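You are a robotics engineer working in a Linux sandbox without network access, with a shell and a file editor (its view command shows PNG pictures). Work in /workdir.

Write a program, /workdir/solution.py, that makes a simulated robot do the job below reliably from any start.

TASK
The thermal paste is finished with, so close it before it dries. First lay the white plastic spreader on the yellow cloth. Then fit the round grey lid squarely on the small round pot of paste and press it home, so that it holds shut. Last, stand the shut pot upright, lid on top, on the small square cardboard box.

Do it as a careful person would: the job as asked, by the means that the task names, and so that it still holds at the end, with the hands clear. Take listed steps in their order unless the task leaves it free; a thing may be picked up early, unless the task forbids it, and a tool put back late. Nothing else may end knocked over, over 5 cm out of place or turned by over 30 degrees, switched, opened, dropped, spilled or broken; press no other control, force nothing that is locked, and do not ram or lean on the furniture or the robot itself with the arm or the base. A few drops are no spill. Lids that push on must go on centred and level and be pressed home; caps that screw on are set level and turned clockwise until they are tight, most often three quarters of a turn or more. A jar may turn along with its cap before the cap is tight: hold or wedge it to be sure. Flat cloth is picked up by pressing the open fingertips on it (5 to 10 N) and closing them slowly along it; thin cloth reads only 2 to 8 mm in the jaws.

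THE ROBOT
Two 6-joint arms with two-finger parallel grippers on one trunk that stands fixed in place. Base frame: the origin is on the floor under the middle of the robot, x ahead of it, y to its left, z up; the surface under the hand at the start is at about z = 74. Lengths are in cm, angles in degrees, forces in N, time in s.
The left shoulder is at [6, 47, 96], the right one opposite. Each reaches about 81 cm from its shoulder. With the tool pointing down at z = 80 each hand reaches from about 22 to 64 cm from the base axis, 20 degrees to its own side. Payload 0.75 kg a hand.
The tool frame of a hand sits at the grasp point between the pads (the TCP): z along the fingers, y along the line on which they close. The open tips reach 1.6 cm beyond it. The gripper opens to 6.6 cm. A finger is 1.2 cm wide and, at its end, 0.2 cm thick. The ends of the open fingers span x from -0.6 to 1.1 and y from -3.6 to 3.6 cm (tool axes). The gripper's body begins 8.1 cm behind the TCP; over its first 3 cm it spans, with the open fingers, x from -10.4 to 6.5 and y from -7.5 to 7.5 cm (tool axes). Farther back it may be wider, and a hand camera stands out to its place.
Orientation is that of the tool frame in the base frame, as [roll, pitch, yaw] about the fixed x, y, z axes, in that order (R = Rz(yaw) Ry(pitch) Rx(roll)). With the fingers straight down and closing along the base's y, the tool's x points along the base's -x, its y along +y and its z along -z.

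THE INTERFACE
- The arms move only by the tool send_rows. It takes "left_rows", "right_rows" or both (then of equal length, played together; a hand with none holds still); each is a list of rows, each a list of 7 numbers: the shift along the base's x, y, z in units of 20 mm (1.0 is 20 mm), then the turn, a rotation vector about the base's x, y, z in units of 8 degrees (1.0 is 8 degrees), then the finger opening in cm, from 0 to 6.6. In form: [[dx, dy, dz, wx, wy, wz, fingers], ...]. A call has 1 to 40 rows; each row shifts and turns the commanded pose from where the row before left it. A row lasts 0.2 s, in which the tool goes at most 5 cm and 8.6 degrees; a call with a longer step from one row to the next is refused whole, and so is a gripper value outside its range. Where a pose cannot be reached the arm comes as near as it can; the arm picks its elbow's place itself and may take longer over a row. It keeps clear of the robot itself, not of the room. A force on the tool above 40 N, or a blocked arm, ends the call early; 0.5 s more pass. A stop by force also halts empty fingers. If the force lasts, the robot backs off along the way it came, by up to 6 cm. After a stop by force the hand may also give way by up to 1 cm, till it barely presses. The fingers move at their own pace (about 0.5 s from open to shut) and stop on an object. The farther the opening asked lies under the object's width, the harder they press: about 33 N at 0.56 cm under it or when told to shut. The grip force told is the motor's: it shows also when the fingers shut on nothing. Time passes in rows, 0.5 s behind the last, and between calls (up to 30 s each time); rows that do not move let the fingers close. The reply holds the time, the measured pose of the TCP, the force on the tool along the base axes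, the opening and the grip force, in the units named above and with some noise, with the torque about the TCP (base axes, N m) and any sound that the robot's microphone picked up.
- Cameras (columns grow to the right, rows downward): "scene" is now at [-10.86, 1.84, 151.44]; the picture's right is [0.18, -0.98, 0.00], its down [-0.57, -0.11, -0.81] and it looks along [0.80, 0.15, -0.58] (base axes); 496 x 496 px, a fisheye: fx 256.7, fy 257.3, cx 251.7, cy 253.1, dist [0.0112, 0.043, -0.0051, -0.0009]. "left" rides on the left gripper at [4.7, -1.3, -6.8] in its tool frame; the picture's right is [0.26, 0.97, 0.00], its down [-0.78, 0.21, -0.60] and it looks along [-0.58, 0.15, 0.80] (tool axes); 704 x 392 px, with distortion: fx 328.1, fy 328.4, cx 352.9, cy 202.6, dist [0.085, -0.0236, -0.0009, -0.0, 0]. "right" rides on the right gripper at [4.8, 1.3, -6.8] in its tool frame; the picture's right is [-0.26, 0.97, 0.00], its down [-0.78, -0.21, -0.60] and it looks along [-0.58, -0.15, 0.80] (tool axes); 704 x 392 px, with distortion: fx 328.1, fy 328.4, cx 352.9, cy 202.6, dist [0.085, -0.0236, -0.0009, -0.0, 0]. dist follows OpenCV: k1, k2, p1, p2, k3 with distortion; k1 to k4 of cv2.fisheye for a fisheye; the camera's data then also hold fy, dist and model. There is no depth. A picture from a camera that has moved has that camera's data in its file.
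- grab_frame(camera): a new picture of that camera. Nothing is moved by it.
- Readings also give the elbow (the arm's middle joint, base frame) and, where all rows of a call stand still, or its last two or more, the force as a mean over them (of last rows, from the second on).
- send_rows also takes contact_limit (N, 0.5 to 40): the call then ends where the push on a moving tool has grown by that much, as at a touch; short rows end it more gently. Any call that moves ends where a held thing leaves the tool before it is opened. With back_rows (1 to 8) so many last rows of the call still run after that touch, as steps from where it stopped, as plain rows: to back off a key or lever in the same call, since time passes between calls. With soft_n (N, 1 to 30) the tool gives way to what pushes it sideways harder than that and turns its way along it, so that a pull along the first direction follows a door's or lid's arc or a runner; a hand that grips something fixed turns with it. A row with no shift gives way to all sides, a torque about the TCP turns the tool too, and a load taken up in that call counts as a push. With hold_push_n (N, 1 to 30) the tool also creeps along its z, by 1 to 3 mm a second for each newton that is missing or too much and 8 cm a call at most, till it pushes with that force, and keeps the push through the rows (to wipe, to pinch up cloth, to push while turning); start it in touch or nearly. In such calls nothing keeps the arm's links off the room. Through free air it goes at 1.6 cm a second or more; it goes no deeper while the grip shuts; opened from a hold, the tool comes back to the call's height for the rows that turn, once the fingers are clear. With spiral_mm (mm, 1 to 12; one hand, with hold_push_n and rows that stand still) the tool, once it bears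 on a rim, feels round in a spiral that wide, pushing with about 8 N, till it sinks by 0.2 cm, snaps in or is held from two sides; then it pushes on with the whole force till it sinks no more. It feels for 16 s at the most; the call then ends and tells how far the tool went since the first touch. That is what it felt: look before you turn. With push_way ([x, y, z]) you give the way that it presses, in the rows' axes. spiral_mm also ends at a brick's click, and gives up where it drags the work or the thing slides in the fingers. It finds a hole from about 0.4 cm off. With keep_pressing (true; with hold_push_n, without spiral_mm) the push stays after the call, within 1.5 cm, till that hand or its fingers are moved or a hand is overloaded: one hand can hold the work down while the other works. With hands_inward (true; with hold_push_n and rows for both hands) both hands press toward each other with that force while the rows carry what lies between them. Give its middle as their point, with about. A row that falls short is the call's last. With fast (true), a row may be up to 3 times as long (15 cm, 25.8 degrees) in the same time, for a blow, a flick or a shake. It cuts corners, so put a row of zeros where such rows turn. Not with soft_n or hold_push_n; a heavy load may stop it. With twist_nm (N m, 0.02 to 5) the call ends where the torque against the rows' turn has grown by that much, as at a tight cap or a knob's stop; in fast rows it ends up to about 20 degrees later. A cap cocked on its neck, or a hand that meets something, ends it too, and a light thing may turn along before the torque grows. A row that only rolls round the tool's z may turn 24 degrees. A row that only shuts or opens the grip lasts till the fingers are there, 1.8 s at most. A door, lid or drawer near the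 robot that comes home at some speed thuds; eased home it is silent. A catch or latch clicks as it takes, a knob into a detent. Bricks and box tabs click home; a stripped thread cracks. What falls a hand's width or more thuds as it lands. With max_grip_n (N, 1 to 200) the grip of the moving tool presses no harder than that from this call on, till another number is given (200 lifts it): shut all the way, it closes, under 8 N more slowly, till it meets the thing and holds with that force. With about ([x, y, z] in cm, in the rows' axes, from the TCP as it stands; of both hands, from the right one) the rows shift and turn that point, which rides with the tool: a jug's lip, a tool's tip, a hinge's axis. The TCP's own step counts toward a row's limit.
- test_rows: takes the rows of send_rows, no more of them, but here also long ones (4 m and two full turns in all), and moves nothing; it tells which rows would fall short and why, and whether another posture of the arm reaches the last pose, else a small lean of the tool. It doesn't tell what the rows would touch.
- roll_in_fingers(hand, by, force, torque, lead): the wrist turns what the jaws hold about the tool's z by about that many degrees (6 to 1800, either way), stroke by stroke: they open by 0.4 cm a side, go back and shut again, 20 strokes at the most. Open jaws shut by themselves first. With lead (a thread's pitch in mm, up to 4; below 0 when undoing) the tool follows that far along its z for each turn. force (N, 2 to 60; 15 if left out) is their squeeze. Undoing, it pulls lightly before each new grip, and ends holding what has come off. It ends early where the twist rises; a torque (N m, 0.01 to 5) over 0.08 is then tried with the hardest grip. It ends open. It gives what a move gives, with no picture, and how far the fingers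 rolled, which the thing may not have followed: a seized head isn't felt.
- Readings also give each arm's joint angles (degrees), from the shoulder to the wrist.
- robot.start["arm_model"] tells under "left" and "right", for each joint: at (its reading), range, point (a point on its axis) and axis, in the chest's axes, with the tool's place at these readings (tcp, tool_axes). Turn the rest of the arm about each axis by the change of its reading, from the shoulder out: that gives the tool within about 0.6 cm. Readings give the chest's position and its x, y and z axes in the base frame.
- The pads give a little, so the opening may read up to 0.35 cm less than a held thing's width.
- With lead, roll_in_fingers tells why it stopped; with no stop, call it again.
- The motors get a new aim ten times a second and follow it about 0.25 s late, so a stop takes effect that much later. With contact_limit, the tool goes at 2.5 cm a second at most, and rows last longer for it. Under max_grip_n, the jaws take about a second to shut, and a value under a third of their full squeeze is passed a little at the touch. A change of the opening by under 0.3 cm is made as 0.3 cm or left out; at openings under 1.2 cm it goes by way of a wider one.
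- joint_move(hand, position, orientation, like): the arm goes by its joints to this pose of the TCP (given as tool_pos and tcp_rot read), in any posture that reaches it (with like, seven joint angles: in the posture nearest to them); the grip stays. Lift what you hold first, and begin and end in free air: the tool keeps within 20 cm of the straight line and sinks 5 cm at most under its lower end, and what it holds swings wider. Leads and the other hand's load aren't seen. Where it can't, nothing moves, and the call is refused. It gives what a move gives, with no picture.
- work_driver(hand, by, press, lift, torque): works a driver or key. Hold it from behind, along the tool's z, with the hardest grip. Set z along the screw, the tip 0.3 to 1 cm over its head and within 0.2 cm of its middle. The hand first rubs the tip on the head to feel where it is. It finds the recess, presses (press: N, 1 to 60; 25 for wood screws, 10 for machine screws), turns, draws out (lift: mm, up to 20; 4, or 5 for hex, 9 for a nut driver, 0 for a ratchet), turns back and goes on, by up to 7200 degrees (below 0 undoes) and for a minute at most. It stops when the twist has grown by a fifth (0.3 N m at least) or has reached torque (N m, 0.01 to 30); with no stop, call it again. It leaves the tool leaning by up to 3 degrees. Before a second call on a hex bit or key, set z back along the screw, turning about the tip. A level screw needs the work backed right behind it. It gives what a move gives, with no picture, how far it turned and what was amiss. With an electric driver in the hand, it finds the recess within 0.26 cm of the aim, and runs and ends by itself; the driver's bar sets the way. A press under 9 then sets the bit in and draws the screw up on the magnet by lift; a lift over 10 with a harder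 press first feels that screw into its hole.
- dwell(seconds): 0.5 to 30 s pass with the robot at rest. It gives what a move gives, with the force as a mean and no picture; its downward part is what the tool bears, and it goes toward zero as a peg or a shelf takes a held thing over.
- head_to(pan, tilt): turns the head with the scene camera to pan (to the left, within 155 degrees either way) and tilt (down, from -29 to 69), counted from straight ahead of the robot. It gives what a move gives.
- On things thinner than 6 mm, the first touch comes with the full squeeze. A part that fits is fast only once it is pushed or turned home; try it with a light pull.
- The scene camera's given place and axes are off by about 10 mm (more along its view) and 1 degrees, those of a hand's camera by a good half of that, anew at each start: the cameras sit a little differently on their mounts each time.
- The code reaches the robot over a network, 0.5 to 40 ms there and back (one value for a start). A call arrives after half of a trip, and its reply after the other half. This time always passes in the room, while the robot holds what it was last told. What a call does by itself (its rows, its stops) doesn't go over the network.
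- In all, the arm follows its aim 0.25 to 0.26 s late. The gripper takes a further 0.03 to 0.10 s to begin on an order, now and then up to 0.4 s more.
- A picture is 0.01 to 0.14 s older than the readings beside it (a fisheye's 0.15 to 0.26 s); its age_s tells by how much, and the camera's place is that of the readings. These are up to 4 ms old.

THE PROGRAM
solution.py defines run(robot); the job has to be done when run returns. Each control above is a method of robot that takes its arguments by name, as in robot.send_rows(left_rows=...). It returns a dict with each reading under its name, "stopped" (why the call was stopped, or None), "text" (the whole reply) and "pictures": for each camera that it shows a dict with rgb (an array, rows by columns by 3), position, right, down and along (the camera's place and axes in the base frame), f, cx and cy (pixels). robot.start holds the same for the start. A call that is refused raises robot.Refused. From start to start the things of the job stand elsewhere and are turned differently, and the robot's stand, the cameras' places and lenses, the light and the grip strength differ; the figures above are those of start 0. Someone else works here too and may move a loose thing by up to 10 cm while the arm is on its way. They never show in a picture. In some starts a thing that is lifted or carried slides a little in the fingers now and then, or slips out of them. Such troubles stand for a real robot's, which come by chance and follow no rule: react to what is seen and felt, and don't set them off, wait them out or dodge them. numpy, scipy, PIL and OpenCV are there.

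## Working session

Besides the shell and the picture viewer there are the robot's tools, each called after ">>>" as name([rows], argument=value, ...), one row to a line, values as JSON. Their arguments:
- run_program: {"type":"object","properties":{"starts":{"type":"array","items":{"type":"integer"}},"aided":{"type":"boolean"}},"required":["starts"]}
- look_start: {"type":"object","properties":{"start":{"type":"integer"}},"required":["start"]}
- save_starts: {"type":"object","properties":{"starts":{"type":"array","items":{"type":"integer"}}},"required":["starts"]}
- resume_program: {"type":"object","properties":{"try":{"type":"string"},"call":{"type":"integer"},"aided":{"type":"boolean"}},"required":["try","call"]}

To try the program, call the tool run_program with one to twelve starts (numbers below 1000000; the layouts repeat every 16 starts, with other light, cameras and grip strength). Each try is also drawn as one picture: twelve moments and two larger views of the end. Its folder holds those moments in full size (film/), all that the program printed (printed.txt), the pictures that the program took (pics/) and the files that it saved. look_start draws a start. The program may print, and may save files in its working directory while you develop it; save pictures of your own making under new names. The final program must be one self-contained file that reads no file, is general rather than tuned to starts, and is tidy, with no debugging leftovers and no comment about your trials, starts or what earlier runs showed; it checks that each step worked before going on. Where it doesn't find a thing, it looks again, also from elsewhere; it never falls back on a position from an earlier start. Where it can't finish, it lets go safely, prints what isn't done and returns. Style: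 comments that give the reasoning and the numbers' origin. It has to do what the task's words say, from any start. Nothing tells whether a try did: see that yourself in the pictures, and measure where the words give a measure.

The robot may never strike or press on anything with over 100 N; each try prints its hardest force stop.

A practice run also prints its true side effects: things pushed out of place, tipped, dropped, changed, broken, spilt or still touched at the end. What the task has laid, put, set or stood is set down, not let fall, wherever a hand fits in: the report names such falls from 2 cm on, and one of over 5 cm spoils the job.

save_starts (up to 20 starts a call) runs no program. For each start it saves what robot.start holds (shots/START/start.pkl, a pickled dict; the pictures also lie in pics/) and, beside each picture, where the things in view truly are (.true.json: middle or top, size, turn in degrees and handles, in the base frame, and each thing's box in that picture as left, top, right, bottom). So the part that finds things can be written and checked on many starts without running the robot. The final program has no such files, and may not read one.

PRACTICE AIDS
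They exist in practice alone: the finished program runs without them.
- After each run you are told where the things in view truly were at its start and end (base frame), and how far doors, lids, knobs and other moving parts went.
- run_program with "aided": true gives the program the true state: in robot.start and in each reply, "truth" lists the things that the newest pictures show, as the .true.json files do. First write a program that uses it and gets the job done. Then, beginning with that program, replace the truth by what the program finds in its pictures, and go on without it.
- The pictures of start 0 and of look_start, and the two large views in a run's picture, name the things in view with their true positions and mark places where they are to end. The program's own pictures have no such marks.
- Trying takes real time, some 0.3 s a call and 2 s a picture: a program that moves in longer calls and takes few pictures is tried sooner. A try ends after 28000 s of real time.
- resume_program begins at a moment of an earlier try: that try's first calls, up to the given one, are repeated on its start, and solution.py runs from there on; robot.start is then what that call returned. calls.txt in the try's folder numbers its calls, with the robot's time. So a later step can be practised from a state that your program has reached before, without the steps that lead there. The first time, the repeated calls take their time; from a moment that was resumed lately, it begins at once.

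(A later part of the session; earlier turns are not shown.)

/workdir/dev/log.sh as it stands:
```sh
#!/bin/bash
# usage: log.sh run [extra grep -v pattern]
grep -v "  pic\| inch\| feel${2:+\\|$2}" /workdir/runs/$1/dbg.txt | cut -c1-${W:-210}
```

>>> run_program(starts=[0,14,15,4], aided=true)

```text
start 0: the program ran to its end; ended at 97 s after 69 calls; force stops 0; side effects: none; picture: runs/030_start0/film.png
truly, at the start (base frame, cm): paste spreader middle [24.3, -14.5, 74.2], turned 116.0 degrees; yellow lint-free cloth middle [30.5, -1.3, 74.1], its own corners [[22.3, -9.6, 74.1], [37.7, -9.5, 74.1], [38.2, 6.0, 74.1], [22.8, 5.9, 74.1]], 100% lying open; pot of thermal paste middle [33.4, -22.6, 74.9], turned 155.0 degrees; boxed cooler middle [52.4, -38.4, 78.5], turned 178.0 degrees; lid of the paste pot middle [36.0, -34.0, 74.3], turned 0.0 degrees; yellow-tagged hard disk middle [48.8, 2.5, 75.3], turned 90.0 degrees; network card middle [47.2, -54.9, 75.1], turned 0.0 degrees; white-tagged hard disk middle [48.8, 14.5, 75.3], turned 90.0 degrees; bottle of cleaning alcohol trigger middle [60.9, 23.0, 92.0], turned to -0.0 degrees (shut 0.0, open 20.0); usb stick middle [56.0, -18.0, 74.4], turned 0.0 degrees; dusting brush middle [61.0, -56.7, 74.6], turned 90.0 degrees
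truly, at the end (base frame, cm): paste spreader middle [31.6, -1.8, 74.4], turned 60.0 degrees; yellow lint-free cloth middle [30.5, -1.3, 74.1], its own corners [[22.3, -9.5, 74.1], [37.7, -9.4, 74.1], [38.2, 6.0, 74.1], [22.8, 5.9, 74.1]], 100% lying open; pot of thermal paste middle [33.1, -23.5, 74.9], turned 153.0 degrees; boxed cooler middle [52.4, -38.4, 78.5], turned 178.0 degrees; yellow-tagged hard disk middle [48.8, 2.5, 75.3], turned 90.0 degrees; white-tagged hard disk middle [48.8, 14.5, 75.3], turned 90.0 degrees; lid of the paste pot middle [36.0, -34.0, 74.3], turned 0.0 degrees; case screw middle [44.0, 46.9, 74.8], turned 0.0 degrees; case screw middle [44.0, 49.2, 74.8], turned 51.0 degrees; case screw middle [46.0, 47.1, 74.8], turned 17.0 degrees; screw dish middle [46.0, 48.0, 74.9], turned 0.0 degrees; case screw middle [46.0, 49.0, 74.8], turned 68.0 degrees; case screw middle [48.0, 46.9, 74.8], turned 34.0 degrees; case screw middle [48.0, 49.2, 74.8], turned 85.0 degrees; bottle of cleaning alcohol trigger middle [60.9, 23.0, 92.0], turned to -0.0 degrees (shut 0.0, open 20.0); bottle of cleaning alcohol middle [64.0, 23.0, 85.2], turned 0.0 degrees
truly, parts that move: bottle of cleaning alcohol trigger turns from 0 (shut) to 20 (open) degrees: -0 at the start, -0 to -0 on the way, -0 at the end
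Done.

start 14: the program ran to its end; ended at 91 s after 67 calls; force stops 0; side effects: none; picture: runs/030_start14/film.png
truly, at the start (base frame, cm): paste spreader middle [26.8, -11.5, 74.2], turned -75.0 degrees; yellow lint-free cloth middle [30.5, 3.7, 74.1], its own corners [[22.3, -4.6, 74.1], [37.7, -4.5, 74.1], [38.2, 11.0, 74.1], [22.8, 10.9, 74.1]], 100% lying open; pot of thermal paste middle [25.9, -20.6, 74.9], turned 122.0 degrees; boxed cooler middle [56.4, -28.3, 78.5], turned 148.0 degrees; lid of the paste pot middle [36.0, -29.0, 74.3], turned 0.0 degrees; yellow-tagged hard disk middle [48.8, 7.5, 75.3], turned 90.0 degrees; usb stick middle [56.0, -13.0, 74.4], turned 0.0 degrees; white-tagged hard disk middle [48.8, 19.5, 75.3], turned 90.0 degrees; network card middle [47.2, -49.9, 75.1], turned 0.0 degrees; bottle of cleaning alcohol trigger middle [60.9, 28.0, 92.0], turned to -0.0 degrees (shut 0.0, open 20.0); dusting brush middle [61.0, -51.7, 74.6], turned 90.0 degrees; bottle of cleaning alcohol middle [64.0, 28.0, 85.2], turned 0.0 degrees; eight gigabyte memory module middle [45.0, -65.0, 74.4], turned 0.0 degrees
truly, at the end (base frame, cm): paste spreader middle [29.1, 3.4, 74.4], turned -112.0 degrees; yellow lint-free cloth middle [30.5, 3.7, 74.1], its own corners [[22.3, -4.5, 74.1], [37.7, -4.4, 74.1], [38.2, 11.0, 74.1], [22.8, 10.9, 74.1]], 100% lying open; pot of thermal paste middle [25.9, -20.6, 74.9], turned 122.0 degrees; boxed cooler middle [56.4, -28.3, 78.5], turned 148.0 degrees; yellow-tagged hard disk middle [48.8, 7.5, 75.3], turned 90.0 degrees; white-tagged hard disk middle [48.8, 19.5, 75.3], turned 90.0 degrees; lid of the paste pot middle [36.0, -29.0, 74.3], turned 0.0 degrees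; bottle of cleaning alcohol trigger middle [60.9, 28.0, 92.0], turned to -0.0 degrees (shut 0.0, open 20.0); case screw middle [44.0, 51.9, 74.8], turned 0.0 degrees; case screw middle [44.0, 54.2, 74.8], turned 51.0 degrees; case screw middle [46.0, 52.1, 74.8], turned 17.0 degrees; screw dish middle [46.0, 53.0, 74.9], turned 0.0 degrees; case screw middle [46.0, 54.0, 74.8], turned 68.0 degrees; case screw middle [48.0, 51.9, 74.8], turned 34.0 degrees; case screw middle [48.0, 54.2, 74.8], turned 85.0 degrees; bottle of cleaning alcohol middle [64.0, 28.0, 85.2], turned 0.0 degrees
truly, parts that move: bottle of cleaning alcohol trigger turns from 0 (shut) to 20 (open) degrees: -0 at the start, -0 to -0 on the way, -0 at the end; monitor power button slides from 0 (shut) to 2 (open) mm: -0 at the start, -0 to -0 on the way, -0 at the end
Done.

start 15: the program ran to its end; ended at 114 s after 81 calls; force stops 0; side effects: none; picture: runs/030_start15/film.png
truly, at the start (base frame, cm): paste spreader middle [29.7, -20.0, 74.2], turned -179.0 degrees; yellow lint-free cloth middle [30.5, 3.7, 74.1], its own corners [[22.3, -4.6, 74.1], [37.7, -4.5, 74.1], [38.2, 11.0, 74.1], [22.8, 10.9, 74.1]], 100% lying open; pot of thermal paste middle [27.2, -12.6, 74.9], turned -148.0 degrees; boxed cooler middle [62.9, -27.7, 78.5], turned 90.0 degrees; yellow-tagged hard disk middle [48.8, 7.5, 75.3], turned 90.0 degrees; white-tagged hard disk middle [48.8, 19.5, 75.3], turned 90.0 degrees; lid of the paste pot middle [36.0, -29.0, 74.3], turned 0.0 degrees; bottle of cleaning alcohol trigger middle [60.9, 28.0, 92.0], turned to -0.0 degrees (shut 0.0, open 20.0); network card middle [47.2, -49.9, 75.1], turned 0.0 degrees; usb stick middle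 [56.0, -13.0, 74.4], turned 0.0 degrees; dusting brush middle [61.0, -51.7, 74.6], turned 90.0 degrees; bottle of cleaning alcohol middle [64.0, 28.0, 85.2], turned 0.0 degrees; eight gigabyte memory module middle [45.0, -65.0, 74.4], turned 0.0 degrees; dock erase button middle [73.8, 12.0, 80.1], slid to -0.0 (shut 0.0, open 0.2); monitor power button middle [82.2, -38.0, 85.4], slid to -0.0 (shut 0.0, open 0.2)
truly, at the end (base frame, cm): paste spreader middle [28.8, 2.2, 74.4], turned -111.0 degrees; yellow lint-free cloth middle [30.1, 3.9, 74.1], its own corners [[22.1, -4.5, 74.1], [37.5, -4.0, 74.1], [37.7, 11.4, 74.1], [22.3, 11.0, 74.1]], 100% lying open; pot of thermal paste middle [27.2, -12.6, 74.9], turned -148.0 degrees; boxed cooler middle [62.9, -27.7, 78.5], turned 90.0 degrees; yellow-tagged hard disk middle [48.8, 7.5, 75.3], turned 90.0 degrees; white-tagged hard disk middle [48.8, 19.5, 75.3], turned 90.0 degrees; lid of the paste pot middle [36.0, -29.0, 74.3], turned 0.0 degrees; bottle of cleaning alcohol trigger middle [60.9, 28.0, 92.0], turned to -0.0 degrees (shut 0.0, open 20.0); case screw middle [44.0, 51.9, 74.8], turned 0.0 degrees; case screw middle [44.0, 54.2, 74.8], turned 51.0 degrees; case screw middle [46.0, 52.1, 74.8], turned 17.0 degrees; screw dish middle [46.0, 53.0, 74.9], turned 0.0 degrees; case screw middle [46.0, 54.0, 74.8], turned 68.0 degrees; case screw middle [48.0, 51.9, 74.8], turned 34.0 degrees; case screw middle [48.0, 54.2, 74.8], turned 85.0 degrees; bottle of cleaning alcohol middle [64.0, 28.0, 85.2], turned 0.0 degrees
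truly, parts that move: bottle of cleaning alcohol trigger turns from 0 (shut) to 20 (open) degrees: -0 at the start, -0 to -0 on the way, -0 at the end; dock erase button slides from 0 (shut) to 2 (open) mm: -0 at the start, -0 to -0 on the way, -0 at the end; monitor power button slides from 0 (shut) to 2 (open) mm: -0 at the start, -0 to -0 on the way, -0 at the end
Trying again, since the spreader is not where it was.
Done.

start 4: the program ran to its end; ended at 95 s after 72 calls; force stops 0; side effects: none; picture: runs/030_start4/film.png
truly, at the start (base frame, cm): paste spreader middle [28.0, -18.4, 74.2], turned -137.0 degrees; yellow lint-free cloth middle [30.5, 3.7, 74.1], its own corners [[22.3, -4.6, 74.1], [37.7, -4.5, 74.1], [38.2, 11.0, 74.1], [22.8, 10.9, 74.1]], 100% lying open; pot of thermal paste middle [35.9, -20.5, 74.9], turned 50.0 degrees; boxed cooler middle [50.0, -28.6, 78.5], turned -29.0 degrees; lid of the paste pot middle [36.0, -29.0, 74.3], turned 0.0 degrees; network card middle [47.2, -49.9, 75.1], turned 0.0 degrees; yellow-tagged hard disk middle [48.8, 7.5, 75.3], turned 90.0 degrees; usb stick middle [56.0, -13.0, 74.4], turned 0.0 degrees; white-tagged hard disk middle [48.8, 19.5, 75.3], turned 90.0 degrees; dusting brush middle [61.0, -51.7, 74.6], turned 90.0 degrees; bottle of cleaning alcohol trigger middle [60.9, 28.0, 92.0], turned to -0.0 degrees (shut 0.0, open 20.0)
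truly, at the end (base frame, cm): paste spreader middle [29.2, 2.3, 74.4], turned -117.0 degrees; yellow lint-free cloth middle [30.7, 3.8, 74.1], its own corners [[22.4, -4.3, 74.1], [37.8, -4.5, 74.1], [38.6, 11.0, 74.1], [23.2, 11.1, 74.1]], 100% lying open; pot of thermal paste middle [35.8, -21.1, 74.9], turned 48.0 degrees; boxed cooler middle [50.0, -28.6, 78.5], turned -29.0 degrees; yellow-tagged hard disk middle [48.8, 7.5, 75.3], turned 90.0 degrees; white-tagged hard disk middle [48.8, 19.5, 75.3], turned 90.0 degrees; lid of the paste pot middle [36.0, -29.0, 74.3], turned 0.0 degrees; bottle of cleaning alcohol trigger middle [60.9, 28.0, 92.0], turned to -0.0 degrees (shut 0.0, open 20.0); case screw middle [44.0, 51.9, 74.8], turned 0.0 degrees; case screw middle [44.0, 54.2, 74.8], turned 51.0 degrees; case screw middle [46.0, 52.1, 74.8], turned 17.0 degrees; screw dish middle [46.0, 53.0, 74.9], turned 0.0 degrees; case screw middle [46.0, 54.0, 74.8], turned 68.0 degrees; case screw middle [48.0, 51.9, 74.8], turned 34.0 degrees; case screw middle [48.0, 54.2, 74.8], turned 85.0 degrees; bottle of cleaning alcohol middle [64.0, 28.0, 85.2], turned 0.0 degrees
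truly, parts that move: bottle of cleaning alcohol trigger turns from 0 (shut) to 20 (open) degrees: -0 at the start, -0 to -0 on the way, -0 at the end
Done.
```

```bash
cd /workdir && for s in 0 14 15 4; do echo "# $s"; W=170 dev/log.sh 030_start$s "held\|press \|pot below\|  no \|around\|choose\|cloth\|box\|calib\|==" | head -16; done
```

```text
# 0
   31   saw spreader [ 24.87 -14.26  74.16] yaw 119 slant 0.0 s 0.87 tilt [0. 0. 0.] Tspreader[24.3, -14.5, 74.2]0
   37   saw spreader [ 24.99 -14.91  74.83] yaw 115 slant 0.0 s 0.78 tilt [0. 0. 0.] Tspreader[24.3, -14.5, 74.2]0
   46 towing [ 26.97 -17.93  76.62] [ 26.87 -17.82  76.43] Tspreader[24.3, -14.5, 74.2]0
   50 towed [ 33.44 -16.96  75.58] [-17.   -9.9   8.6] Tspreader[24.3, -14.5, 74.2]0
   52 lead [-0.22 -4.73  1.22 -0.04  0.34  0.35] [ 0.16 -1.96  0.74  0.11 -0.85  0.09]
   61   saw spreader [ 25.36 -14.6   73.78] yaw 119 slant 0.0 s 1.00 tilt [0. 0. 0.] Tspreader[24.3, -14.5, 74.2]0
   65   saw spreader [ 24.01 -14.29  73.87] yaw 118 slant 0.0 s 0.86 tilt [0. 0. 0.] Tspreader[24.3, -14.5, 74.2]0
   68   saw spreader [ 24.16 -14.49  74.4 ] yaw 119 slant 0.0 s 0.71 tilt [0. 0. 0.] Tspreader[24.3, -14.5, 74.2]0
   78  gripped spreader 0.68 [ 24.71 -14.39  75.74] Tspreader[24.7, -14.2, 74.3]0
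   79 lead [ 0.41 -4.06 -0.92 -2.26  2.1   2.46] [ 0.23 -3.15 -0.46 -1.79  1.67  1.91]
   84 below 1.00 24
   97   saw spreader [31.9  -1.34 74.35] yaw 62 slant 0.0 s 1.00 tilt [0. 0. 0.] Tspreader[31.6, -1.8, 74.4]0
# 14
   31   saw spreader [ 26.16 -10.77  74.63] yaw 280 slant 0.0 s 0.94 tilt [0. 0. 0.] Tspreader[26.8, -11.5, 74.2]0
   38   saw spreader [ 26.89 -11.    75.14] yaw 284 slant 0.0 s 0.62 tilt [0. 0. 0.] Tspreader[26.8, -11.5, 74.2]0
   46 towing [ 27.95 -14.1   77.52] [ 28.16 -14.13  76.74] Tspreader[26.8, -11.5, 74.2]0
   50 towed [ 33.73 -13.4   76.24] [-17.9 -10.5   9.3] Tspreader[26.8, -11.5, 74.2]0
   51 lead [-0.12 -4.5   1.2  -0.02  0.17  0.77] [ 0.24 -1.88  1.11  0.29 -0.64  0.16]
   57   saw spreader [ 26.58 -10.54  75.07] yaw 281 slant 0.0 s 0.96 tilt [0. 0. 0.] Tspreader[26.8, -11.5, 74.2]0
   61   saw spreader [ 26.67 -10.92  74.81] yaw 281 slant 0.0 s 0.95 tilt [0. 0. 0.] Tspreader[26.8, -11.5, 74.2]0
   62   saw spreader [ 26.52 -11.29  75.13] yaw 280 slant 0.0 s 0.92 tilt [0. 0. 0.] Tspreader[26.8, -11.5, 74.2]0
   76  gripped spreader 0.67 [ 26.25 -10.51  76.11] Tspreader[26.4, -11.6, 74.3]0
   77 lead [ 0.72 -4.3  -0.96 -2.89  2.08  3.34] [ 0.72 -3.29 -0.75 -2.21  2.15  2.36]
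   81 below 1.00 23
   91   saw spreader [29.01  4.32 74.47] yaw 245 slant 0.0 s 0.97 tilt [0. 0. 0.] Tspreader[29.1, 3.4, 74.4]0
# 15
   31   saw spreader [ 29.42 -20.39  74.19] yaw 178 slant 0.0 s 1.00 tilt [0. 0. 0.] Tspreader[29.7, -20.0, 74.2]0
   38   saw spreader [ 29.74 -19.51  75.41] yaw 179 slant 0.0 s 0.71 tilt [0. 0. 0.] Tspreader[29.7, -20.0, 74.2]0
   48 towing [ 33.31 -19.43  78.  ] [ 33.44 -19.6   77.01] Tspreader[29.7, -20.0, 74.2]0
   53 towed [ 39.68 -19.73  76.45] [-18.7  -8.3   8.4] Tspreader[29.7, -20.0, 74.2]0
   54 lead [-0.14 -4.24  0.74 -0.14  0.52  0.9 ] [ 0.13 -1.83  0.18  0.11 -0.06  0.35]
   63   saw spreader [ 28.92 -19.77  74.27] yaw 178 slant 0.0 s 0.99 tilt [0. 0. 0.] Tspreader[29.7, -20.0, 74.2]0
   67   saw spreader [ 30.17 -21.11  74.21] yaw 177 slant 0.0 s 0.98 tilt [0. 0. 0.] Tspreader[29.7, -20.0, 74.2]0
   67   check failed spreader Tspreader[29.7, -20.0, 74.2]0
   67 TROUBLE the spreader is not where it was
   75   saw spreader [ 29.63 -20.24  74.21] yaw 178 slant 0.0 s 0.90 tilt [0. 0. 0.] Tspreader[29.7, -20.0, 74.2]0
   79   saw spreader [ 30.1  -20.99  74.25] yaw 178 slant 0.0 s 0.97 tilt [0. 0. 0.] Tspreader[29.7, -20.0, 74.2]0
   80   saw spreader [ 29.83 -20.64  74.79] yaw 178 slant 0.0 s 0.98 tilt [0. 0. 0.] Tspreader[29.7, -20.0, 74.2]0
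   95  gripped spreader 0.68 [ 31.11 -21.3   75.87] Tspreader[29.7, -20.5, 74.3]0
   96 lead [-0.84 -4.25 -1.51  3.62  3.65 -4.41] [-0.76 -3.43 -1.32  2.35  3.65 -2.71]
  100 SLID paste spreader [1.74 0.76 1.22] [0.97 0.39 1.63] [29.1, 1.6, 78.5] 2 w 0.68
  101 below 1.00 23
# 4
   32   saw spreader [ 27.86 -17.69  74.29] yaw 225 slant 0.0 s 0.95 tilt [0. 0. 0.] Tspreader[28.0, -18.4, 74.2]0
   38   saw spreader [ 27.68 -17.99  74.44] yaw 226 slant 0.0 s 0.85 tilt [0. 0. 0.] Tspreader[28.0, -18.4, 74.2]0
   49 towing [ 30.22 -15.62  76.41] [ 30.14 -15.71  76.1 ] Tspreader[28.0, -18.4, 74.2]0
   53 towed [ 36.9  -14.79  75.84] [-19.2 -10.5   9.4] Tspreader[28.0, -18.4, 74.2]0
   55 lead [-0.08 -4.16  1.36 -0.02 -0.4   0.21] [ 0.16 -1.9   0.95  0.15 -1.49 -0.19]
   61   saw spreader [ 28.16 -17.81  74.18] yaw 225 slant 0.0 s 1.00 tilt [0. 0. 0.] Tspreader[28.0, -18.4, 74.2]0
   64   saw spreader [ 28.31 -18.14  74.31] yaw 224 slant 0.0 s 0.95 tilt [0. 0. 0.] Tspreader[28.0, -18.4, 74.2]0
   65   saw spreader [ 28.31 -18.26  74.23] yaw 223 slant 0.0 s 0.78 tilt [0. 0. 0.] Tspreader[28.0, -18.4, 74.2]0
   76  gripped spreader 0.67 [ 29.78 -16.56  75.95] Tspreader[27.8, -18.1, 74.3]1
   78 lead [ 0.2  -3.12 -0.95 -0.81  2.54  0.79] [ 0.07 -2.15 -0.88 -0.64  1.05  0.38]
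   82 below 1.00 27
   95   saw spreader [29.48  2.81 74.16] yaw 245 slant 0.0 s 1.00 tilt [0. 0. 0.] Tspreader[29.2, 2.3, 74.4]0
```

```bash
cd /workdir && ls && wc -l src/* && cat build.sh && ls dev dev/scen
```

```text
__pycache__
build.sh
dev
pics
runs
shots
solution.py
src
start0
   92 src/a_base.py
  261 src/b_vision.py
  260 src/c_find.py
  219 src/d_arm.py
  631 src/e_job.py
   41 src/z_dbg.py
 1504 total
#!/bin/bash
cd /workdir
if [ "$1" = final ]; then cat src/[a-e]_*.py | grep -v '#DBG$' > solution.py; else cat src/[a-e]_*.py src/z_dbg.py $2 > solution.py; fi
python3 -m py_compile solution.py && wc -l solution.py
dev:
arm.py
b1.py
b2.py
b3.py
b4.py
c1.py
c2.py
cam.py
circ.py
e1.py
e2.py
e3.py
e4.py
e5.py
e6.py
e7.py
ed.py
explore_lib.py
full.py
full2.py
g1.py
g2.py
h1.py
inject.py
k1.py
k2.py
kin.py
lib.py
log.sh
mont.py
off.py
p1.py
r1.py
r2.py
s1.py
s2.py
s3.py
s4.py
scen
show.py
src_v1
sum.sh
t1.py
t2.py
t3.py
t4.py
t5.py
t6.py
v1.py
v2.py
v3.py
x1.py

dev/scen:
```

```bash
cd /workdir && cat src/e_job.py
```

```text
# ---------------------------------------------------------------------------------------------- the job

NAMES = {"cloth": "cloth", "spreader": "spreader", "box": "box", "lid": "lid", "pot": "pot", "shut": "pot", "stood": "pot"}
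POTS = ("pot", "shut", "stood")         # the ways in which the pot may be met
CROOKED = 7.0           # a lid that seems tilted by more than the tool can be off (6 degrees) lies askew
# The robot's stand reaches over the desk to x = 18. By test_rows, it keeps the TCP beyond x = 22 to 25 as the hand
# is turned, and beyond 18.3 if the fingers point back at it. Things that lie nearer are first fetched out that way.
CLEAR_OF_STAND, SPREADER_CORNERED, BACKWARDS = 25.0, 23.0, 178.0
HOOK_TILT = 10.0        # the lid's low side then dips by its skirt's depth, 0.35 cm, before the rest meets the rim
HOOK_OUT = 0.45         # how far out the lid comes down: more than the wrist's largest jump, 0.3 cm
HOOK_DEPTH = 0.38       # how far under the rim the skirt's low side goes: 0.2 cm of rounded rim, and a grip on the wall
HOOK_TOW = 0.4          # how far the skirt tows the pot, which draws it into line sideways too


def hand_points(opening):
    """Points about 2 cm apart on the fingers and on the first of the gripper's body (from the task), in tool axes."""
    points = []
    for back in np.arange(0, 10, 1.6):
        for hand in (-1, 1):
            a, b, c, d = finger_corners(opening, hand, back)
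            points += [p + (q - p) * t for p, q in ((a, b), (b, d), (d, c)) for t in (0, 0.33, 0.67, 1)]
    points = np.clip(points, [-11, -7.5, -9], [7, 7.5, 2])
    return np.vstack([points, np.mgrid[-10.4:6.5:9j, -7.5:7.5:8j, -11.1:-8.1:2j].reshape(3, -1).T])


def viewpoint(place, axes, distance, angle=24.0, aside=6.0):
    """The TCP from which the hand camera has place at this distance, so many degrees up and to the left
    of the tool's axis. At 24 and 6 degrees a thing shows whole, just above the gap between the fingertips."""
    camera = np.array([4.7, 1.3, -6.8])         # in tool axes, from the task
    ray = unit(np.array([*-np.tan(np.radians([angle, aside])), 1]))
    return beyond_x(place - axes @ (camera + distance * ray), CLEAR_OF_STAND)


def round_grasp(sight, axes, depth):
    """The TCP that has the middle of the lid's wall on the tool's axis and the tips depth cm under the lid's top."""
    wall = sight.top - LID_HEIGHT / 2 * sight.normal
    return wall + axes[:, 2] * ((depth - LID_HEIGHT / 2) / -axes[2, 2] - TIP)


@dataclass
class Hold:
    """What the fingers hold. Its top, normal and yaw count from the tool; origin tells where and as what it was taken."""
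    kind: str
    top: np.ndarray
    normal: np.ndarray
    yaw: float
    width: float
    lean: float
    origin: tuple


class Job:
    def __init__(self, robot):
        self.robot, self.arm = robot, Arm(robot, "right")
        self.eye = HandCamera(robot, self.arm)
        self.scene = self.view = None           # the latest pictures from the head and from the hand
        self.known = {}                         # the latest Sight of each thing that is not in the hand
        self.first = {}                         # where each thing was first seen
        self.held = self.lid_rest = None        # a Hold, and where the lid last lay on the desk
        self.hook_depth, self.regrips = HOOK_DEPTH, 0
        self.troubles = 0                       # since the last step that went well
        self.ready = self.laid = self.pressed = self.snapped = self.stood = False
        self.fell = False                       # whether the last thing to leave the hand slipped out of it

    # ---- getting about

    def axes(self):
        return self.eye.tilt @ self.arm.axes

    def go(self, place, axes=None, **how):
        self.arm.move(place, self.arm.axes if axes is None else self.eye.tilt.T @ axes, **how)

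    def reaches(self, place, axes):
        return self.arm.chain.reaches(place, self.eye.tilt.T @ axes)

    def feel_down(self, place, axes, beyond):
        return self.arm.feel_down(place, self.eye.tilt.T @ axes, beyond)

    def room(self, place, axes, opening, spare=()):
        """The least distance from the hand and its load to the box and the pot, taken as blocks, but for those to spare."""
        points, least = hand_points(opening), 10.0
        if self.held:
            # The load counts as if it had slid down to the fingers' ends.
            reach, hang = (LID_RADIUS, ROUND[self.held.kind]) if self.held.kind in ROUND else (4.7, 0.5)
            points = np.vstack([points, circle((TIP + hang) * UP, UP, reach, count=12)[:, :3]])
        points = place + points @ axes.T
        for kind, half in (("box", BOX_SIDE / 2), *((kind, LID_RADIUS) for kind in POTS)):
            if kind in self.known and kind not in spare:
                local = (points - self.known[kind].top) @ turn([0, 0, self.known[kind].yaw])
                least = min(least, np.c_[abs(local[:, :2]) - half, local[:, 2]].max(1).min())
        return least

    def travel(self, place, axes):
        """Go up, across and down, no higher than it takes: what slips then falls but little."""
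        start, was = self.arm.place, self.axes()
        swing = spin_of(place, axes) + bearing(place) - spin_of(start, was) - bearing(start)
        if abs(swing) > 165:
            # The shorter way round might run the wrist's last joint into its stop.
            self.travel(beyond_x(start + 4 * UP, CLEAR_OF_STAND), pointing(yaw_of(was) + swing / 2))
            start, was = self.arm.place, self.axes()
        rotation = turn_vector(axes @ was.T)
        margin = min(1.5, *(self.room(*end, self.arm.opening) - 0.1 for end in ((start, was), (place, axes))))
        # At the lowest, the fingertips and what they hold pass a centimetre over the pot and the disks.
        for cruise in TABLE + TIP + np.array([3.8, 5.5, 7, 9, 11, 13, 15]):
            a, b = (at_height(end, max(cruise, end[2])) for end in (start, place))
            way = [(a + t * (b - a), turn(t * rotation) @ was) for t in np.linspace(0, 1, 20)]
            if "box" in self.known and min(self.room(*pose, self.arm.opening) for pose in way) > margin:
                break
        if np.linalg.norm((place - start)[:2]) > 2.5 or np.linalg.norm(rotation) > 20:
            if a[2] > start[2] + 0.3:
                self.go(a, stride=1.5, rests=0)
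            if b[2] > place[2] + 0.3:
                self.go(b, axes, rests=0)
        self.go(place, axes, stride=2.0 if self.held else 3.0)

    def rise(self, height):
        self.go(self.arm.place + height * UP, stride=1.0)

    def choose(self, poses, opening, spare=()):
        """The first of these poses (TCP, axes, ...) that the arm reaches with room to spare, else the roomiest.

        When trouble keeps coming, the pose may be its cause, so a later one is taken each time.
        """
        fair, skip, enough = [], max(self.troubles - 1, 0), 1.5
        for pose in poses:
            if all(self.reaches(pose[0] + up * UP, pose[1]) for up in (0, 3)):
                room = min(self.room(pose[0] + up * UP, pose[1], opening, spare) for up in (0, 3, 6))
                if room > 0.4 and self.arm.body_allows(pose[0], self.eye.tilt.T @ pose[1]):
                    fair.append((min(room, enough), pose))
                    if sum(room == enough for room, _ in fair) > skip:
                        break
        if not fair:
            raise Trouble("there is no way for the hand to get there")
        fair.sort(key=lambda entry: -entry[0])
        best = [pose for room, pose in fair if room > fair[0][0] - 0.3]
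        pose = best[skip % len(best)]; dbg('choose', pose[0], turn_vector(pose[1] @ pointing(0).T), pose[2:], 'room', fair[0][0])  #DBG
        return best[skip % len(best)]

    # ---- looking

    def look(self):
        """A picture from the hand; what the hand holds is masked, and measured anew if it is round."""
        view = self.view = self.eye.look()
        held = self.held
        if held:
            top, normal = view.tcp + view.tool @ held.top, view.tool @ held.normal
            if held.kind == "spreader":
                yaw = yaw_of(view.tool)
                view.hide(np.vstack([patch(Sight(top + up * UP, UP, yaw), [-5, 5], [-1.2, 1.2]) for up in (-0.7, 0.3)]))
                return view
            sight = held_lid(view, Sight(top, normal))
            dbg('  held', held.kind, view.tool.T @ (sight.top - view.tcp), np.degrees(view.tool.T @ sight.normal)[:2], 's', sight.support, sight.shown, 'w', self.arm.opening, true('lid'))  #DBG
            if sight.support > 0.6:
                top, normal = sight.top, sight.normal
                held.top, held.normal = view.tool.T @ (top - view.tcp), view.tool.T @ normal
            view.held = Sight(top, normal)
            view.hide(np.vstack([circle(top - depth * normal, normal, LID_RADIUS)[:, :3] for depth in (0, ROUND[held.kind])]))
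        return view

    def note(self, view, kind, sight):
        if kind in ("lid", "pot"):
            sight = self.eye.level_by(view, sight)
        if kind in POTS:
            self.known = {other: seen for other, seen in self.known.items() if other not in POTS}
        self.known[kind] = sight
        self.first.setdefault(kind, sight.top)
        dbg('  saw', kind, sight.top, 'yaw %.0f slant %.1f s %.2f' % (sight.yaw, slant(sight.normal), sight.support), 'tilt', turn_vector(self.eye.tilt), true(kind))  #DBG
        return sight

    def survey(self):
        """The head camera's picture, with the right arm drawn out of its way."""
        self.travel(np.array([30.0, -50.0, 104.0]), pointing(0))
        self.robot.head_to(pan=-15, tilt=55)
        self.robot.dwell(seconds=0.5)           # the fisheye's picture is up to 0.26 s old
        self.scene = View(self.robot.grab_frame(camera="scene")["pictures"]["scene"])
        keep(self.scene, None)  #DBG

    def places_to_look(self, kinds):
        """Pairs (place, distance): where it last was, where the head camera suggests, then all over the desk."""
        near = 30 if kinds[0] in ("cloth", "box") else 19
        last = [self.known[kind] for kind in kinds if kind in self.known] or likely_places(self.scene, kinds[0])
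        for sight in last[:1]:
            yield sight.top, near
            yield sight.top, near + 11
        self.survey()
        for kind in kinds:
            for sight in likely_places(self.scene, kind)[:2]:
                yield sight.top, near
        grid = [(35, -30), (35, -14), (35, 2), (50, -5), (52, -22), (52, -38), (20, -5), (20, -17), (20, -29)]
        grid += [(66, -22), (66, -38)] if kinds[0] == "box" or "stood" in kinds else []
        for spot in sorted(grid, key=lambda spot: np.linalg.norm(spot - last[0].top[:2]) if last else 0):
            yield at_height(spot, TABLE + BOX_HEIGHT * ("box" in kinds)), 32

    def find(self, *kinds):
        """Look for a thing, which may be met as any of these kinds, until the hand camera shows it."""
        for place, distance in self.places_to_look(kinds):
            ways = [pointing(BACKWARDS)] * int(place[0] < SPREADER_CORNERED) + [pointing(bearing(place), lean) for lean in range(0, 51, 10)]
            # What the hand holds fills the picture's middle, so the search then uses its left.
            poses = [(viewpoint(place, axes, distance, *(13, 35) if self.held else ()), axes) for axes in ways]
            poses = [pose for pose in poses if self.reaches(*pose) and self.room(*pose, 6.6) > 2]
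            if poses:
                self.travel(*poses[0])
                view = self.look()
                for kind in kinds:
                    sight = recognise(view, kind, place)
                    if sight:
                        return self.note(view, kind, sight)
                dbg('  no', kinds, 'at', place, true(kinds[0]))  #DBG
        raise Trouble(f"the {NAMES[kinds[0]]} was not found")

    def check(self, kind, tolerance=1.5):
        """Measure a thing again from where the hand is; Trouble if it is no longer where it was."""
        view, was = self.look(), self.known[kind]
        sight = sharpen(view, kind, was) or recognise(view, kind, was.top)
        if sight:
            sight = self.note(view, kind, sight)
        if not sight or np.linalg.norm((sight.top - was.top)[:2]) > tolerance:
            dbg('  check failed', kind, true(kind))  #DBG
            raise Trouble(f"the {NAMES[kind]} is not where it was")
        return sight

    # ---- taking and leaving

    def shut_on(self, kind, width, lean):
        """Shut the fingers on a thing and lift it clear."""
        sight, place, axes = self.known[kind], self.arm.place, self.axes()
        self.arm.grip(0)
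        dbg(' gripped', kind, self.arm.opening, self.arm.place, true(kind))  #DBG
        if abs(self.arm.opening - width) > 0.35:            # the pads give by up to 0.35 cm
            raise Trouble(f"the fingers missed the {NAMES[kind]}")
        top = axes.T @ (sight.top - place) * [1, 0, 1]      # shutting centres it between the fingers
        del self.known[kind]
        self.held = Hold("shut" if kind == "stood" else kind, top, axes.T @ sight.normal, sight.yaw - yaw_of(axes),
                         self.arm.opening, lean, (place, axes, kind))
        self.rise(2.0)

    def let_go(self, kind):
        """Open just enough, so that the fingers sweep nothing aside, and lift off."""
        self.known[kind] = Sight(self.arm.place + self.axes() @ self.held.top, UP, yaw_of(self.axes()) + self.held.yaw)
        self.held, self.fell = None, False
        self.arm.grip(min(self.arm.opening + 1.4, 6.6))
        self.rise(3.0)
        self.arm.fingers = 6.6

    def recover(self):
        """After trouble: feel whether the hand still holds its thing, and lift it clear of whatever it touches."""
        self.arm.send([], rests=4)
        if self.held and self.arm.opening < self.held.width - 0.4:
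            kind, self.held, self.fell = self.held.kind, None, True
            self.known[kind] = Sight(at_height(self.arm.place, TABLE + ROUND.get(kind, 0.5)), UP)
        if not self.held and self.arm.fingers == 0:
            self.arm.grip(min(self.arm.opening + 1.4, 6.6))
        if self.arm.place[2] < TABLE + BOX_HEIGHT + 5:
            self.go(beyond_x(self.arm.place + 2 * UP, CLEAR_OF_STAND - 2), stride=1.0)
        if not self.held:
            self.arm.grip(6.6)

    def put_back(self):
        """Set what the hand holds down where it came from."""
        place, axes, kind = self.held.origin
        self.travel(place + 2.5 * UP, axes)
        self.feel_down(place + 1.5 * UP, axes, 3.0)
        self.let_go(kind if self.held.kind == "shut" else self.held.kind)

    # ---- the steps

    def next_step(self):
        if self.held:
            steps = {"spreader": self.lay_spreader, "pot": self.put_back, "lid": self.seat_lid, "shut": self.stand_pot}
            return steps[self.held.kind]
        if not self.ready:
            return self.prepare
        if not self.laid:
< truncated lines 274-348 >
...beside(self.view, spreader, along))
        ahead = 0 if np.cos(np.radians(spreader.yaw - bearing(spreader.top))) > 0 else 180
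        ways = [(flip, lean, along) for along in stations for flip in (ahead, ahead + 180) for lean in leans]
        place, axes, way = self.choose([(*grasp(spreader, *way), way) for way in ways], 2.8)
        over_cloth = cloth_beside(self.view, spreader, way[2]) > 0
        self.travel(viewpoint(spreader.top, axes, 15, aside=0), axes)
        self.go(grasp(self.check("spreader"), *way)[0] + 2 * UP, axes)
        place, axes = grasp(self.check("spreader"), *way)
        self.arm.grip(2.0 if over_cloth else 2.8)
        self.feel_down(place, axes, 1.0)
        if over_cloth:
            # The handle is 0.5 cm thick, so the tips can shut 0.2 cm clear of the cloth. Only sinking is that exact.
            place = self.arm.place + 0.2 * UP
            self.rise(1.0)
            self.arm.inch_down(place)
        self.shut_on("spreader", 0.7, way[1])
        if on_cloth:
            # It fell where it belongs. It is laid right there, since carrying it might drag the cloth along.
            self.put_back()

    def lay_spreader(self):
        place, axes = self.choose([self.cloth_landing(self.held.lean, short) for short in (0, 1, 2, 3)], 1.0)
        self.travel(place + 2 * UP, axes)
        below = patch(Sight(at_height(place, TABLE), UP), *[np.linspace(-3.5, 3.5, 8)] * 2)
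        if cloth_share(self.look(), below) < 0.7:
            self.find("cloth")
            raise Trouble("the cloth was not under the spreader")
        dbg('below', cloth_share(self.view, below), len(self.view.colours(below)))  #DBG
        if not self.feel_down(place, axes, 1.0):
            raise Trouble("the cloth was not felt")
        self.rise(0.15)                         # off the cloth, or the opening fingers would ruck it
        self.let_go("spreader")
        # From close by the cloth fills the picture and so does not glare; the white spreader then shows on it.
        self.rise(1.5)
        self.laid = self.lies_on_cloth(self.check("spreader", 3.0))

    def tend_pot(self):
        """Look at the pot and do what its state calls for."""
        sight = self.find(*POTS)
        if "pot" in self.known:
            self.pressed = self.snapped = False
            if sight.top[0] < CLEAR_OF_STAND:
                self.fetch_pot()
            else:
                self.take_lid()
        elif "shut" in self.known and not self.pressed and slant(sight.normal) < 2 * CROOKED:
            self.press_lid()
        else:
            self.take_pot()

    def take_round(self, kind, leans, depth):
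        """Take one of the round things with the fingertips depth cm under its top."""
        def plan(sight):
            ways = [(pointing(bearing(sight.top) + hand * yaw, lean), lean)
                    for yaw in range(0, 151, 30) for hand in (1, -1) for lean in leans]
            # A tilted lid is taken across its level diameter; steps of 30 degrees come within 9 of that.
            poses = [(round_grasp(sight, axes, depth), axes, lean) for axes, lean in ways if abs(axes[:, 1] @ sight.normal) < 0.16]
            return self.choose(poses, 5.8, [kind, "box"] if kind == "stood" else [kind])

        place, axes, lean = plan(self.known[kind])
        self.travel(place + (depth + 2.5) * UP, axes)
        sight = self.check(kind)
        if abs(axes[:, 1] @ sight.normal) > 0.2:
            place, axes, lean = plan(sight)
            self.travel(place + (depth + 2.5) * UP, axes)
            sight = self.check(kind)
        # Of a tilted lid, one side stands higher than the middle.
        self.go(round_grasp(sight, axes, depth) + (depth + 0.5 + np.hypot(*sight.normal[:2])) * UP, axes)
        place = round_grasp(self.check(kind), axes, depth)
        self.arm.fingers = 5.8
        if place[2] - TIP < TABLE + 0.9 and kind == "lid":
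            self.feel_down(place, axes, 0.6)
        else:
            self.go(place + 0.4 * UP, axes, stride=0.6)
            self.go(place, axes, stride=0.6)
            self.arm.relax()
        self.shut_on(kind, 2 * (POT_RADIUS if kind == "pot" else LID_RADIUS) - 0.1, lean)

    def fetch_pot(self):
        """Take the open pot from beside the stand; put_back then sets it down farther out."""
        shift = self.way_out("pot")
        self.take_round("pot", (15, 25), POT_HEIGHT - 0.5)
        place, axes, kind = self.held.origin
        self.held.origin = (place + shift, axes, kind)

    def take_lid(self):
        # The pot's height is measured best from close by, while no lid hides it.
        axes = pointing(bearing(self.known["pot"].top), 5)
        self.travel(viewpoint(self.known["pot"].top, axes, 13), axes)
        self.check("pot")
        self.lid_rest = self.find("lid").top
        self.take_round("lid", (15, 10, 25), 0.6)

    def lay_lid_aside(self):
        """Set the lid down where it last lay, but a lid's width from the pot, so that it can be taken anew."""
        pot = self.known["pot"].top
        away = (self.lid_rest - pot) * [1, 1, 0]
        rest = at_height(pot + unit(away) * max(np.linalg.norm(away), 4 * LID_RADIUS), TABLE + LID_HEIGHT)
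        ways = [pointing(bearing(rest), lean) for lean in range(-20, 36, 5)]
        ways.sort(key=lambda axes: slant(axes @ self.held.normal))
        place, axes = self.choose([(rest - axes @ self.held.top, axes) for axes in ways], 5.8)
        self.travel(place + 2.5 * UP, axes)
        self.feel_down(place + 1.0 * UP, axes, 2.0)
        self.let_go("lid")

    def seat_lid(self):
        """Get the lid's skirt over the pot's rim.

        The skirt clears the pot by about 0.6 mm, which is less than the wrist's jumps. So the lid is brought down
        tilted and too far out, until its low far side hangs behind the pot, and is then drawn in. The skirt catches
        the light pot and tows it into its own middle, and the lid, let go, drops level.
        """
        self.look()
        pot = self.known.get("pot") or self.find("pot")
        if pot.top[0] < CLEAR_OF_STAND - 1:
            self.lay_lid_aside()
            raise Trouble("the pot stands too near the robot")
        out = heading(bearing(pot.top))
        side = np.cross(UP, out)
        tilted = turn(HOOK_TILT * side) @ UP

        def goal(height):
            """The middle of the lid's top when the low side of its skirt is this high over the rim."""
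            skirt = pot.top + HOOK_OUT * out + (height + POT_RADIUS * np.sin(np.radians(HOOK_TILT))) * UP
            return skirt + LID_HEIGHT * tilted

        def look_below(guess):
            view = self.look()
            sight = seek_round(view, "pot", guess, (0.5, 0.5, 0.1, 0.3))
            dbg('  pot below', sight.top, 's', sight.support, sight.shown, 'lid off', (view.held.top - goal(0) + pot.top - sight.top) @ np.array([out, side, UP]).T, 'tilt', turn_vector(turn_onto(UP, view.held.normal)) @ np.array([out, side, UP]).T, true('pot'), true('lid'))  #DBG
            return view, Sight(sight.top, UP) if sight.support > 0.45 and sight.shown > 12 else None

        for height, move in ((2.2, self.travel), (1.0, self.go)):
            # The camera sees past the lid to the pot only while the lid faces away from it, as when it was taken.
            if not 0 < np.degrees(-self.held.normal[0]) < 32 or abs(self.held.normal[1]) > 0.15 or abs(self.held.top[0]) > 1.2:
                self.lay_lid_aside()
                raise Trouble("the lid sat crooked in the fingers")
            axes = pointing(bearing(pot.top), 5)
            axes = turn_onto(axes @ self.held.normal, tilted) @ axes
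            move(goal(height) - axes @ self.held.top, axes)
            view, pot = look_below(pot)
            if not pot:
                self.find("pot")
                raise Trouble("the pot was not under the lid")
        for height in (0.3, -self.hook_depth):
            place = view.tcp + goal(height) - view.held.top
            self.arm.inch_down(place, lambda miss: height < 0 or abs(miss @ side) < 0.04 and abs(miss @ out) < 0.15)
            # From here on the lid may hide too much of the pot, which then counts as standing where it stood.
            view, seen = look_below(pot)
            pot = seen or pot
            if np.linalg.norm(view.held.top - goal(height)) > 0.45:
                raise Trouble("the lid did not come down at the pot's rim")
        self.known["pot"] = pot
        place = self.arm.place - ((view.held.top - goal(0)) @ out + HOOK_OUT + HOOK_TOW) * out
        for _ in range(3):
            self.arm.inch(place, slop=(1, 1, 0.15))
            if (self.arm.place - place) @ out < 0.15:
                break
        view, pot = look_below(Sight(pot.top - HOOK_TOW * out, UP))
        if pot and np.linalg.norm((view.held.top - LID_HEIGHT * view.held.normal - pot.top)[:2]) > 0.25:
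            self.hook_depth = min(self.hook_depth + 0.12, HOOK_DEPTH + 0.25)
            raise Trouble("the lid's skirt did not catch the pot")
        del self.known["pot"]
        self.let_go("shut")
        self.pressed = self.snapped = False
        dbg('released', true('pot'), true('lid'))  #DBG

    def press_lid(self):
        """Press on the lid with the two fingertips, 2 cm apart so that they keep it level, until it snaps."""
        afar = self.known["shut"]
        ways = [pointing(bearing(afar.top) + yaw, lean) for lean in (0, 8) for yaw in (0, 45, -45, 90, -90)]
        place, axes = self.choose([(afar.top - TIP * axes[:, 2], axes) for axes in ways], 2.0, ["shut"])
        self.travel(place + 2.5 * UP, axes)
        lid = self.check("shut")
        # Shade can feign a tilt in one picture, but hardly in two.
        if min(slant(afar.normal), slant(lid.normal)) > CROOKED:
            self.pressed = True
            raise Trouble("the lid lies crooked on the pot")
        place = lid.top - TIP * axes[:, 2]
        self.arm.fingers = 2.0
        self.go(place + 0.8 * UP, axes)
        self.arm.heard.clear()
        if not self.feel_down(place, axes, 0.6):
            raise Trouble("the lid was not felt")

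        def snapped():
            return any("snap" in line for line in self.arm.heard)

        # A lid takes up to 25 N, and friction adds up to 9 N to the reading; at 40 N the robot would stop.
        self.arm.press(35, snapped)
        self.pressed, self.snapped = True, snapped()
        self.rise(2.0)
        self.arm.fingers = 6.6
        dbg('pressed', self.arm.heard, true('pot'), true('lid'))  #DBG

    def box_landing(self, short):
        """Where the lid's top comes when the pot stands so many cm short of the box's middle."""
        middle = self.known["box"].top
        return Sight(middle - short * heading(bearing(middle)) + SHUT_HEIGHT * UP, UP)

    def take_pot(self):
        """Lift the pot by its lid, which also tries whether the lid holds."""
        kind = "shut" if "shut" in self.known else "stood"
        pot = self.known[kind]
        # A lid that may have to be fitted again is taken by the fingers' very ends, which then stay over the rim.
        depth = SHUT_HEIGHT - 0.4 if self.snapped else 0.6

        def reaches_box(lean):
            axes = pointing(bearing(self.known["box"].top), lean)
            return self.reaches(round_grasp(self.box_landing(1.5), axes, depth) + 2.5 * UP, axes)

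        # It stays upright if it is set down with the lean that it was taken with.
        least = next((lean for lean in range(0, 45, 5) if reaches_box(lean)), 45)
        self.take_round(kind, sorted(range(0, 45, 5), key=lambda lean: abs(lean - max(least, 10) - 1)), depth)
        self.rise(1.5)
        self.held.kind = "lid"
        view = self.look()
        left = recognise(view, "pot", pot.top)
        dbg('  left behind?', left, foot_shows(view, view.held), true('pot'), true('lid'))  #DBG
        if left:
            self.note(view, "pot", left)
        if left or not (self.snapped or slant(pot.normal) < CROOKED and foot_shows(view, view.held)):
            raise Trouble("the lid came off the pot")
        self.held.kind, self.snapped = "shut", True
        # A pot that hangs by the fingers' very ends is set down and taken afresh, before the high way to the box.
        if self.held.top[2] > TIP - 0.9 and self.regrips < 3:
            self.regrips += 1
            self.put_back()

    def stand_pot(self):
        def landing(short, extra_lean):
            lid = self.box_landing(short)
            axes = pointing(bearing(lid.top), self.held.lean)
            axes = turn_onto(axes @ self.held.normal, UP) @ axes
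            axes = turn(-extra_lean * np.cross(UP, heading(bearing(lid.top)))) @ axes
            return lid.top + POT_RADIUS * np.sin(np.radians(extra_lean)) * UP - axes @ self.held.top, axes

        # The pot stands wholly on the box up to 4 cm from its middle, and is so squat that it rights itself from a tilt.
        ways = [(short, extra_lean) for extra_lean in (0, 5, 10, 20, 30) for short in (0, 1, 2, 2.5)]
        place, axes = self.choose([landing(*way) for way in ways], 4.2, spare=["box"])
        self.travel(place - 4 * heading(bearing(place)) + 3.5 * UP, axes)
        try:
            self.check("box")
        except Trouble:
            self.find("box")
        place, axes = self.choose([landing(*way) for way in ways], 4.2, spare=["box"])
        self.travel(place + 1.8 * UP, axes)
        if not self.feel_down(place + 0.3 * UP, axes, 1.5):
            raise Trouble("the box was not felt")
        dbg('on box', true('pot'), true('lid'))  #DBG
        self.let_go("stood")
        lid, box = self.find("stood"), self.known["box"]
        offset = (lid.top - box.top) @ turn([0, 0, box.yaw])
        dbg('final', offset, slant(lid.normal), lid.support, true('pot'), true('lid'), true('box'))  #DBG
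        if abs(offset[:2]).max() > BOX_SIDE / 2 - POT_RADIUS or slant(lid.normal) > 2 * CROOKED:
            raise Trouble("the pot does not stand squarely on the box")
        self.stood = True


def run(robot):
    job, troubles, tries = Job(robot), (Trouble, robot.Refused), {}
    while step := job.next_step():
        tries[step] = tries.get(step, 0) + 1
        # The pot is tended three times when all goes well, and each other step is taken once.
        if tries[step] > (16 if step == job.tend_pot else 6):
            break
        try:
            dbg('==', step.__name__)  #DBG
            step()
            job.troubles = 0
        except troubles as trouble:
            job.troubles += 1
            print(f"Trying again, since {trouble}.")
            dbg('TROUBLE', trouble)  #DBG
            with suppress(*troubles):
                job.recover()
    if job.stood:
        print("Done.")
        return
    with suppress(*troubles):
        if job.held:
            job.put_back()
    lacks = [(job.laid, "the spreader is not on the cloth"), (job.snapped, "the pot is not shut"), (False, "the pot is not on the box")]
    print("Not done: " + "; ".join(lack for done, lack in lacks if not done) + ".")
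```

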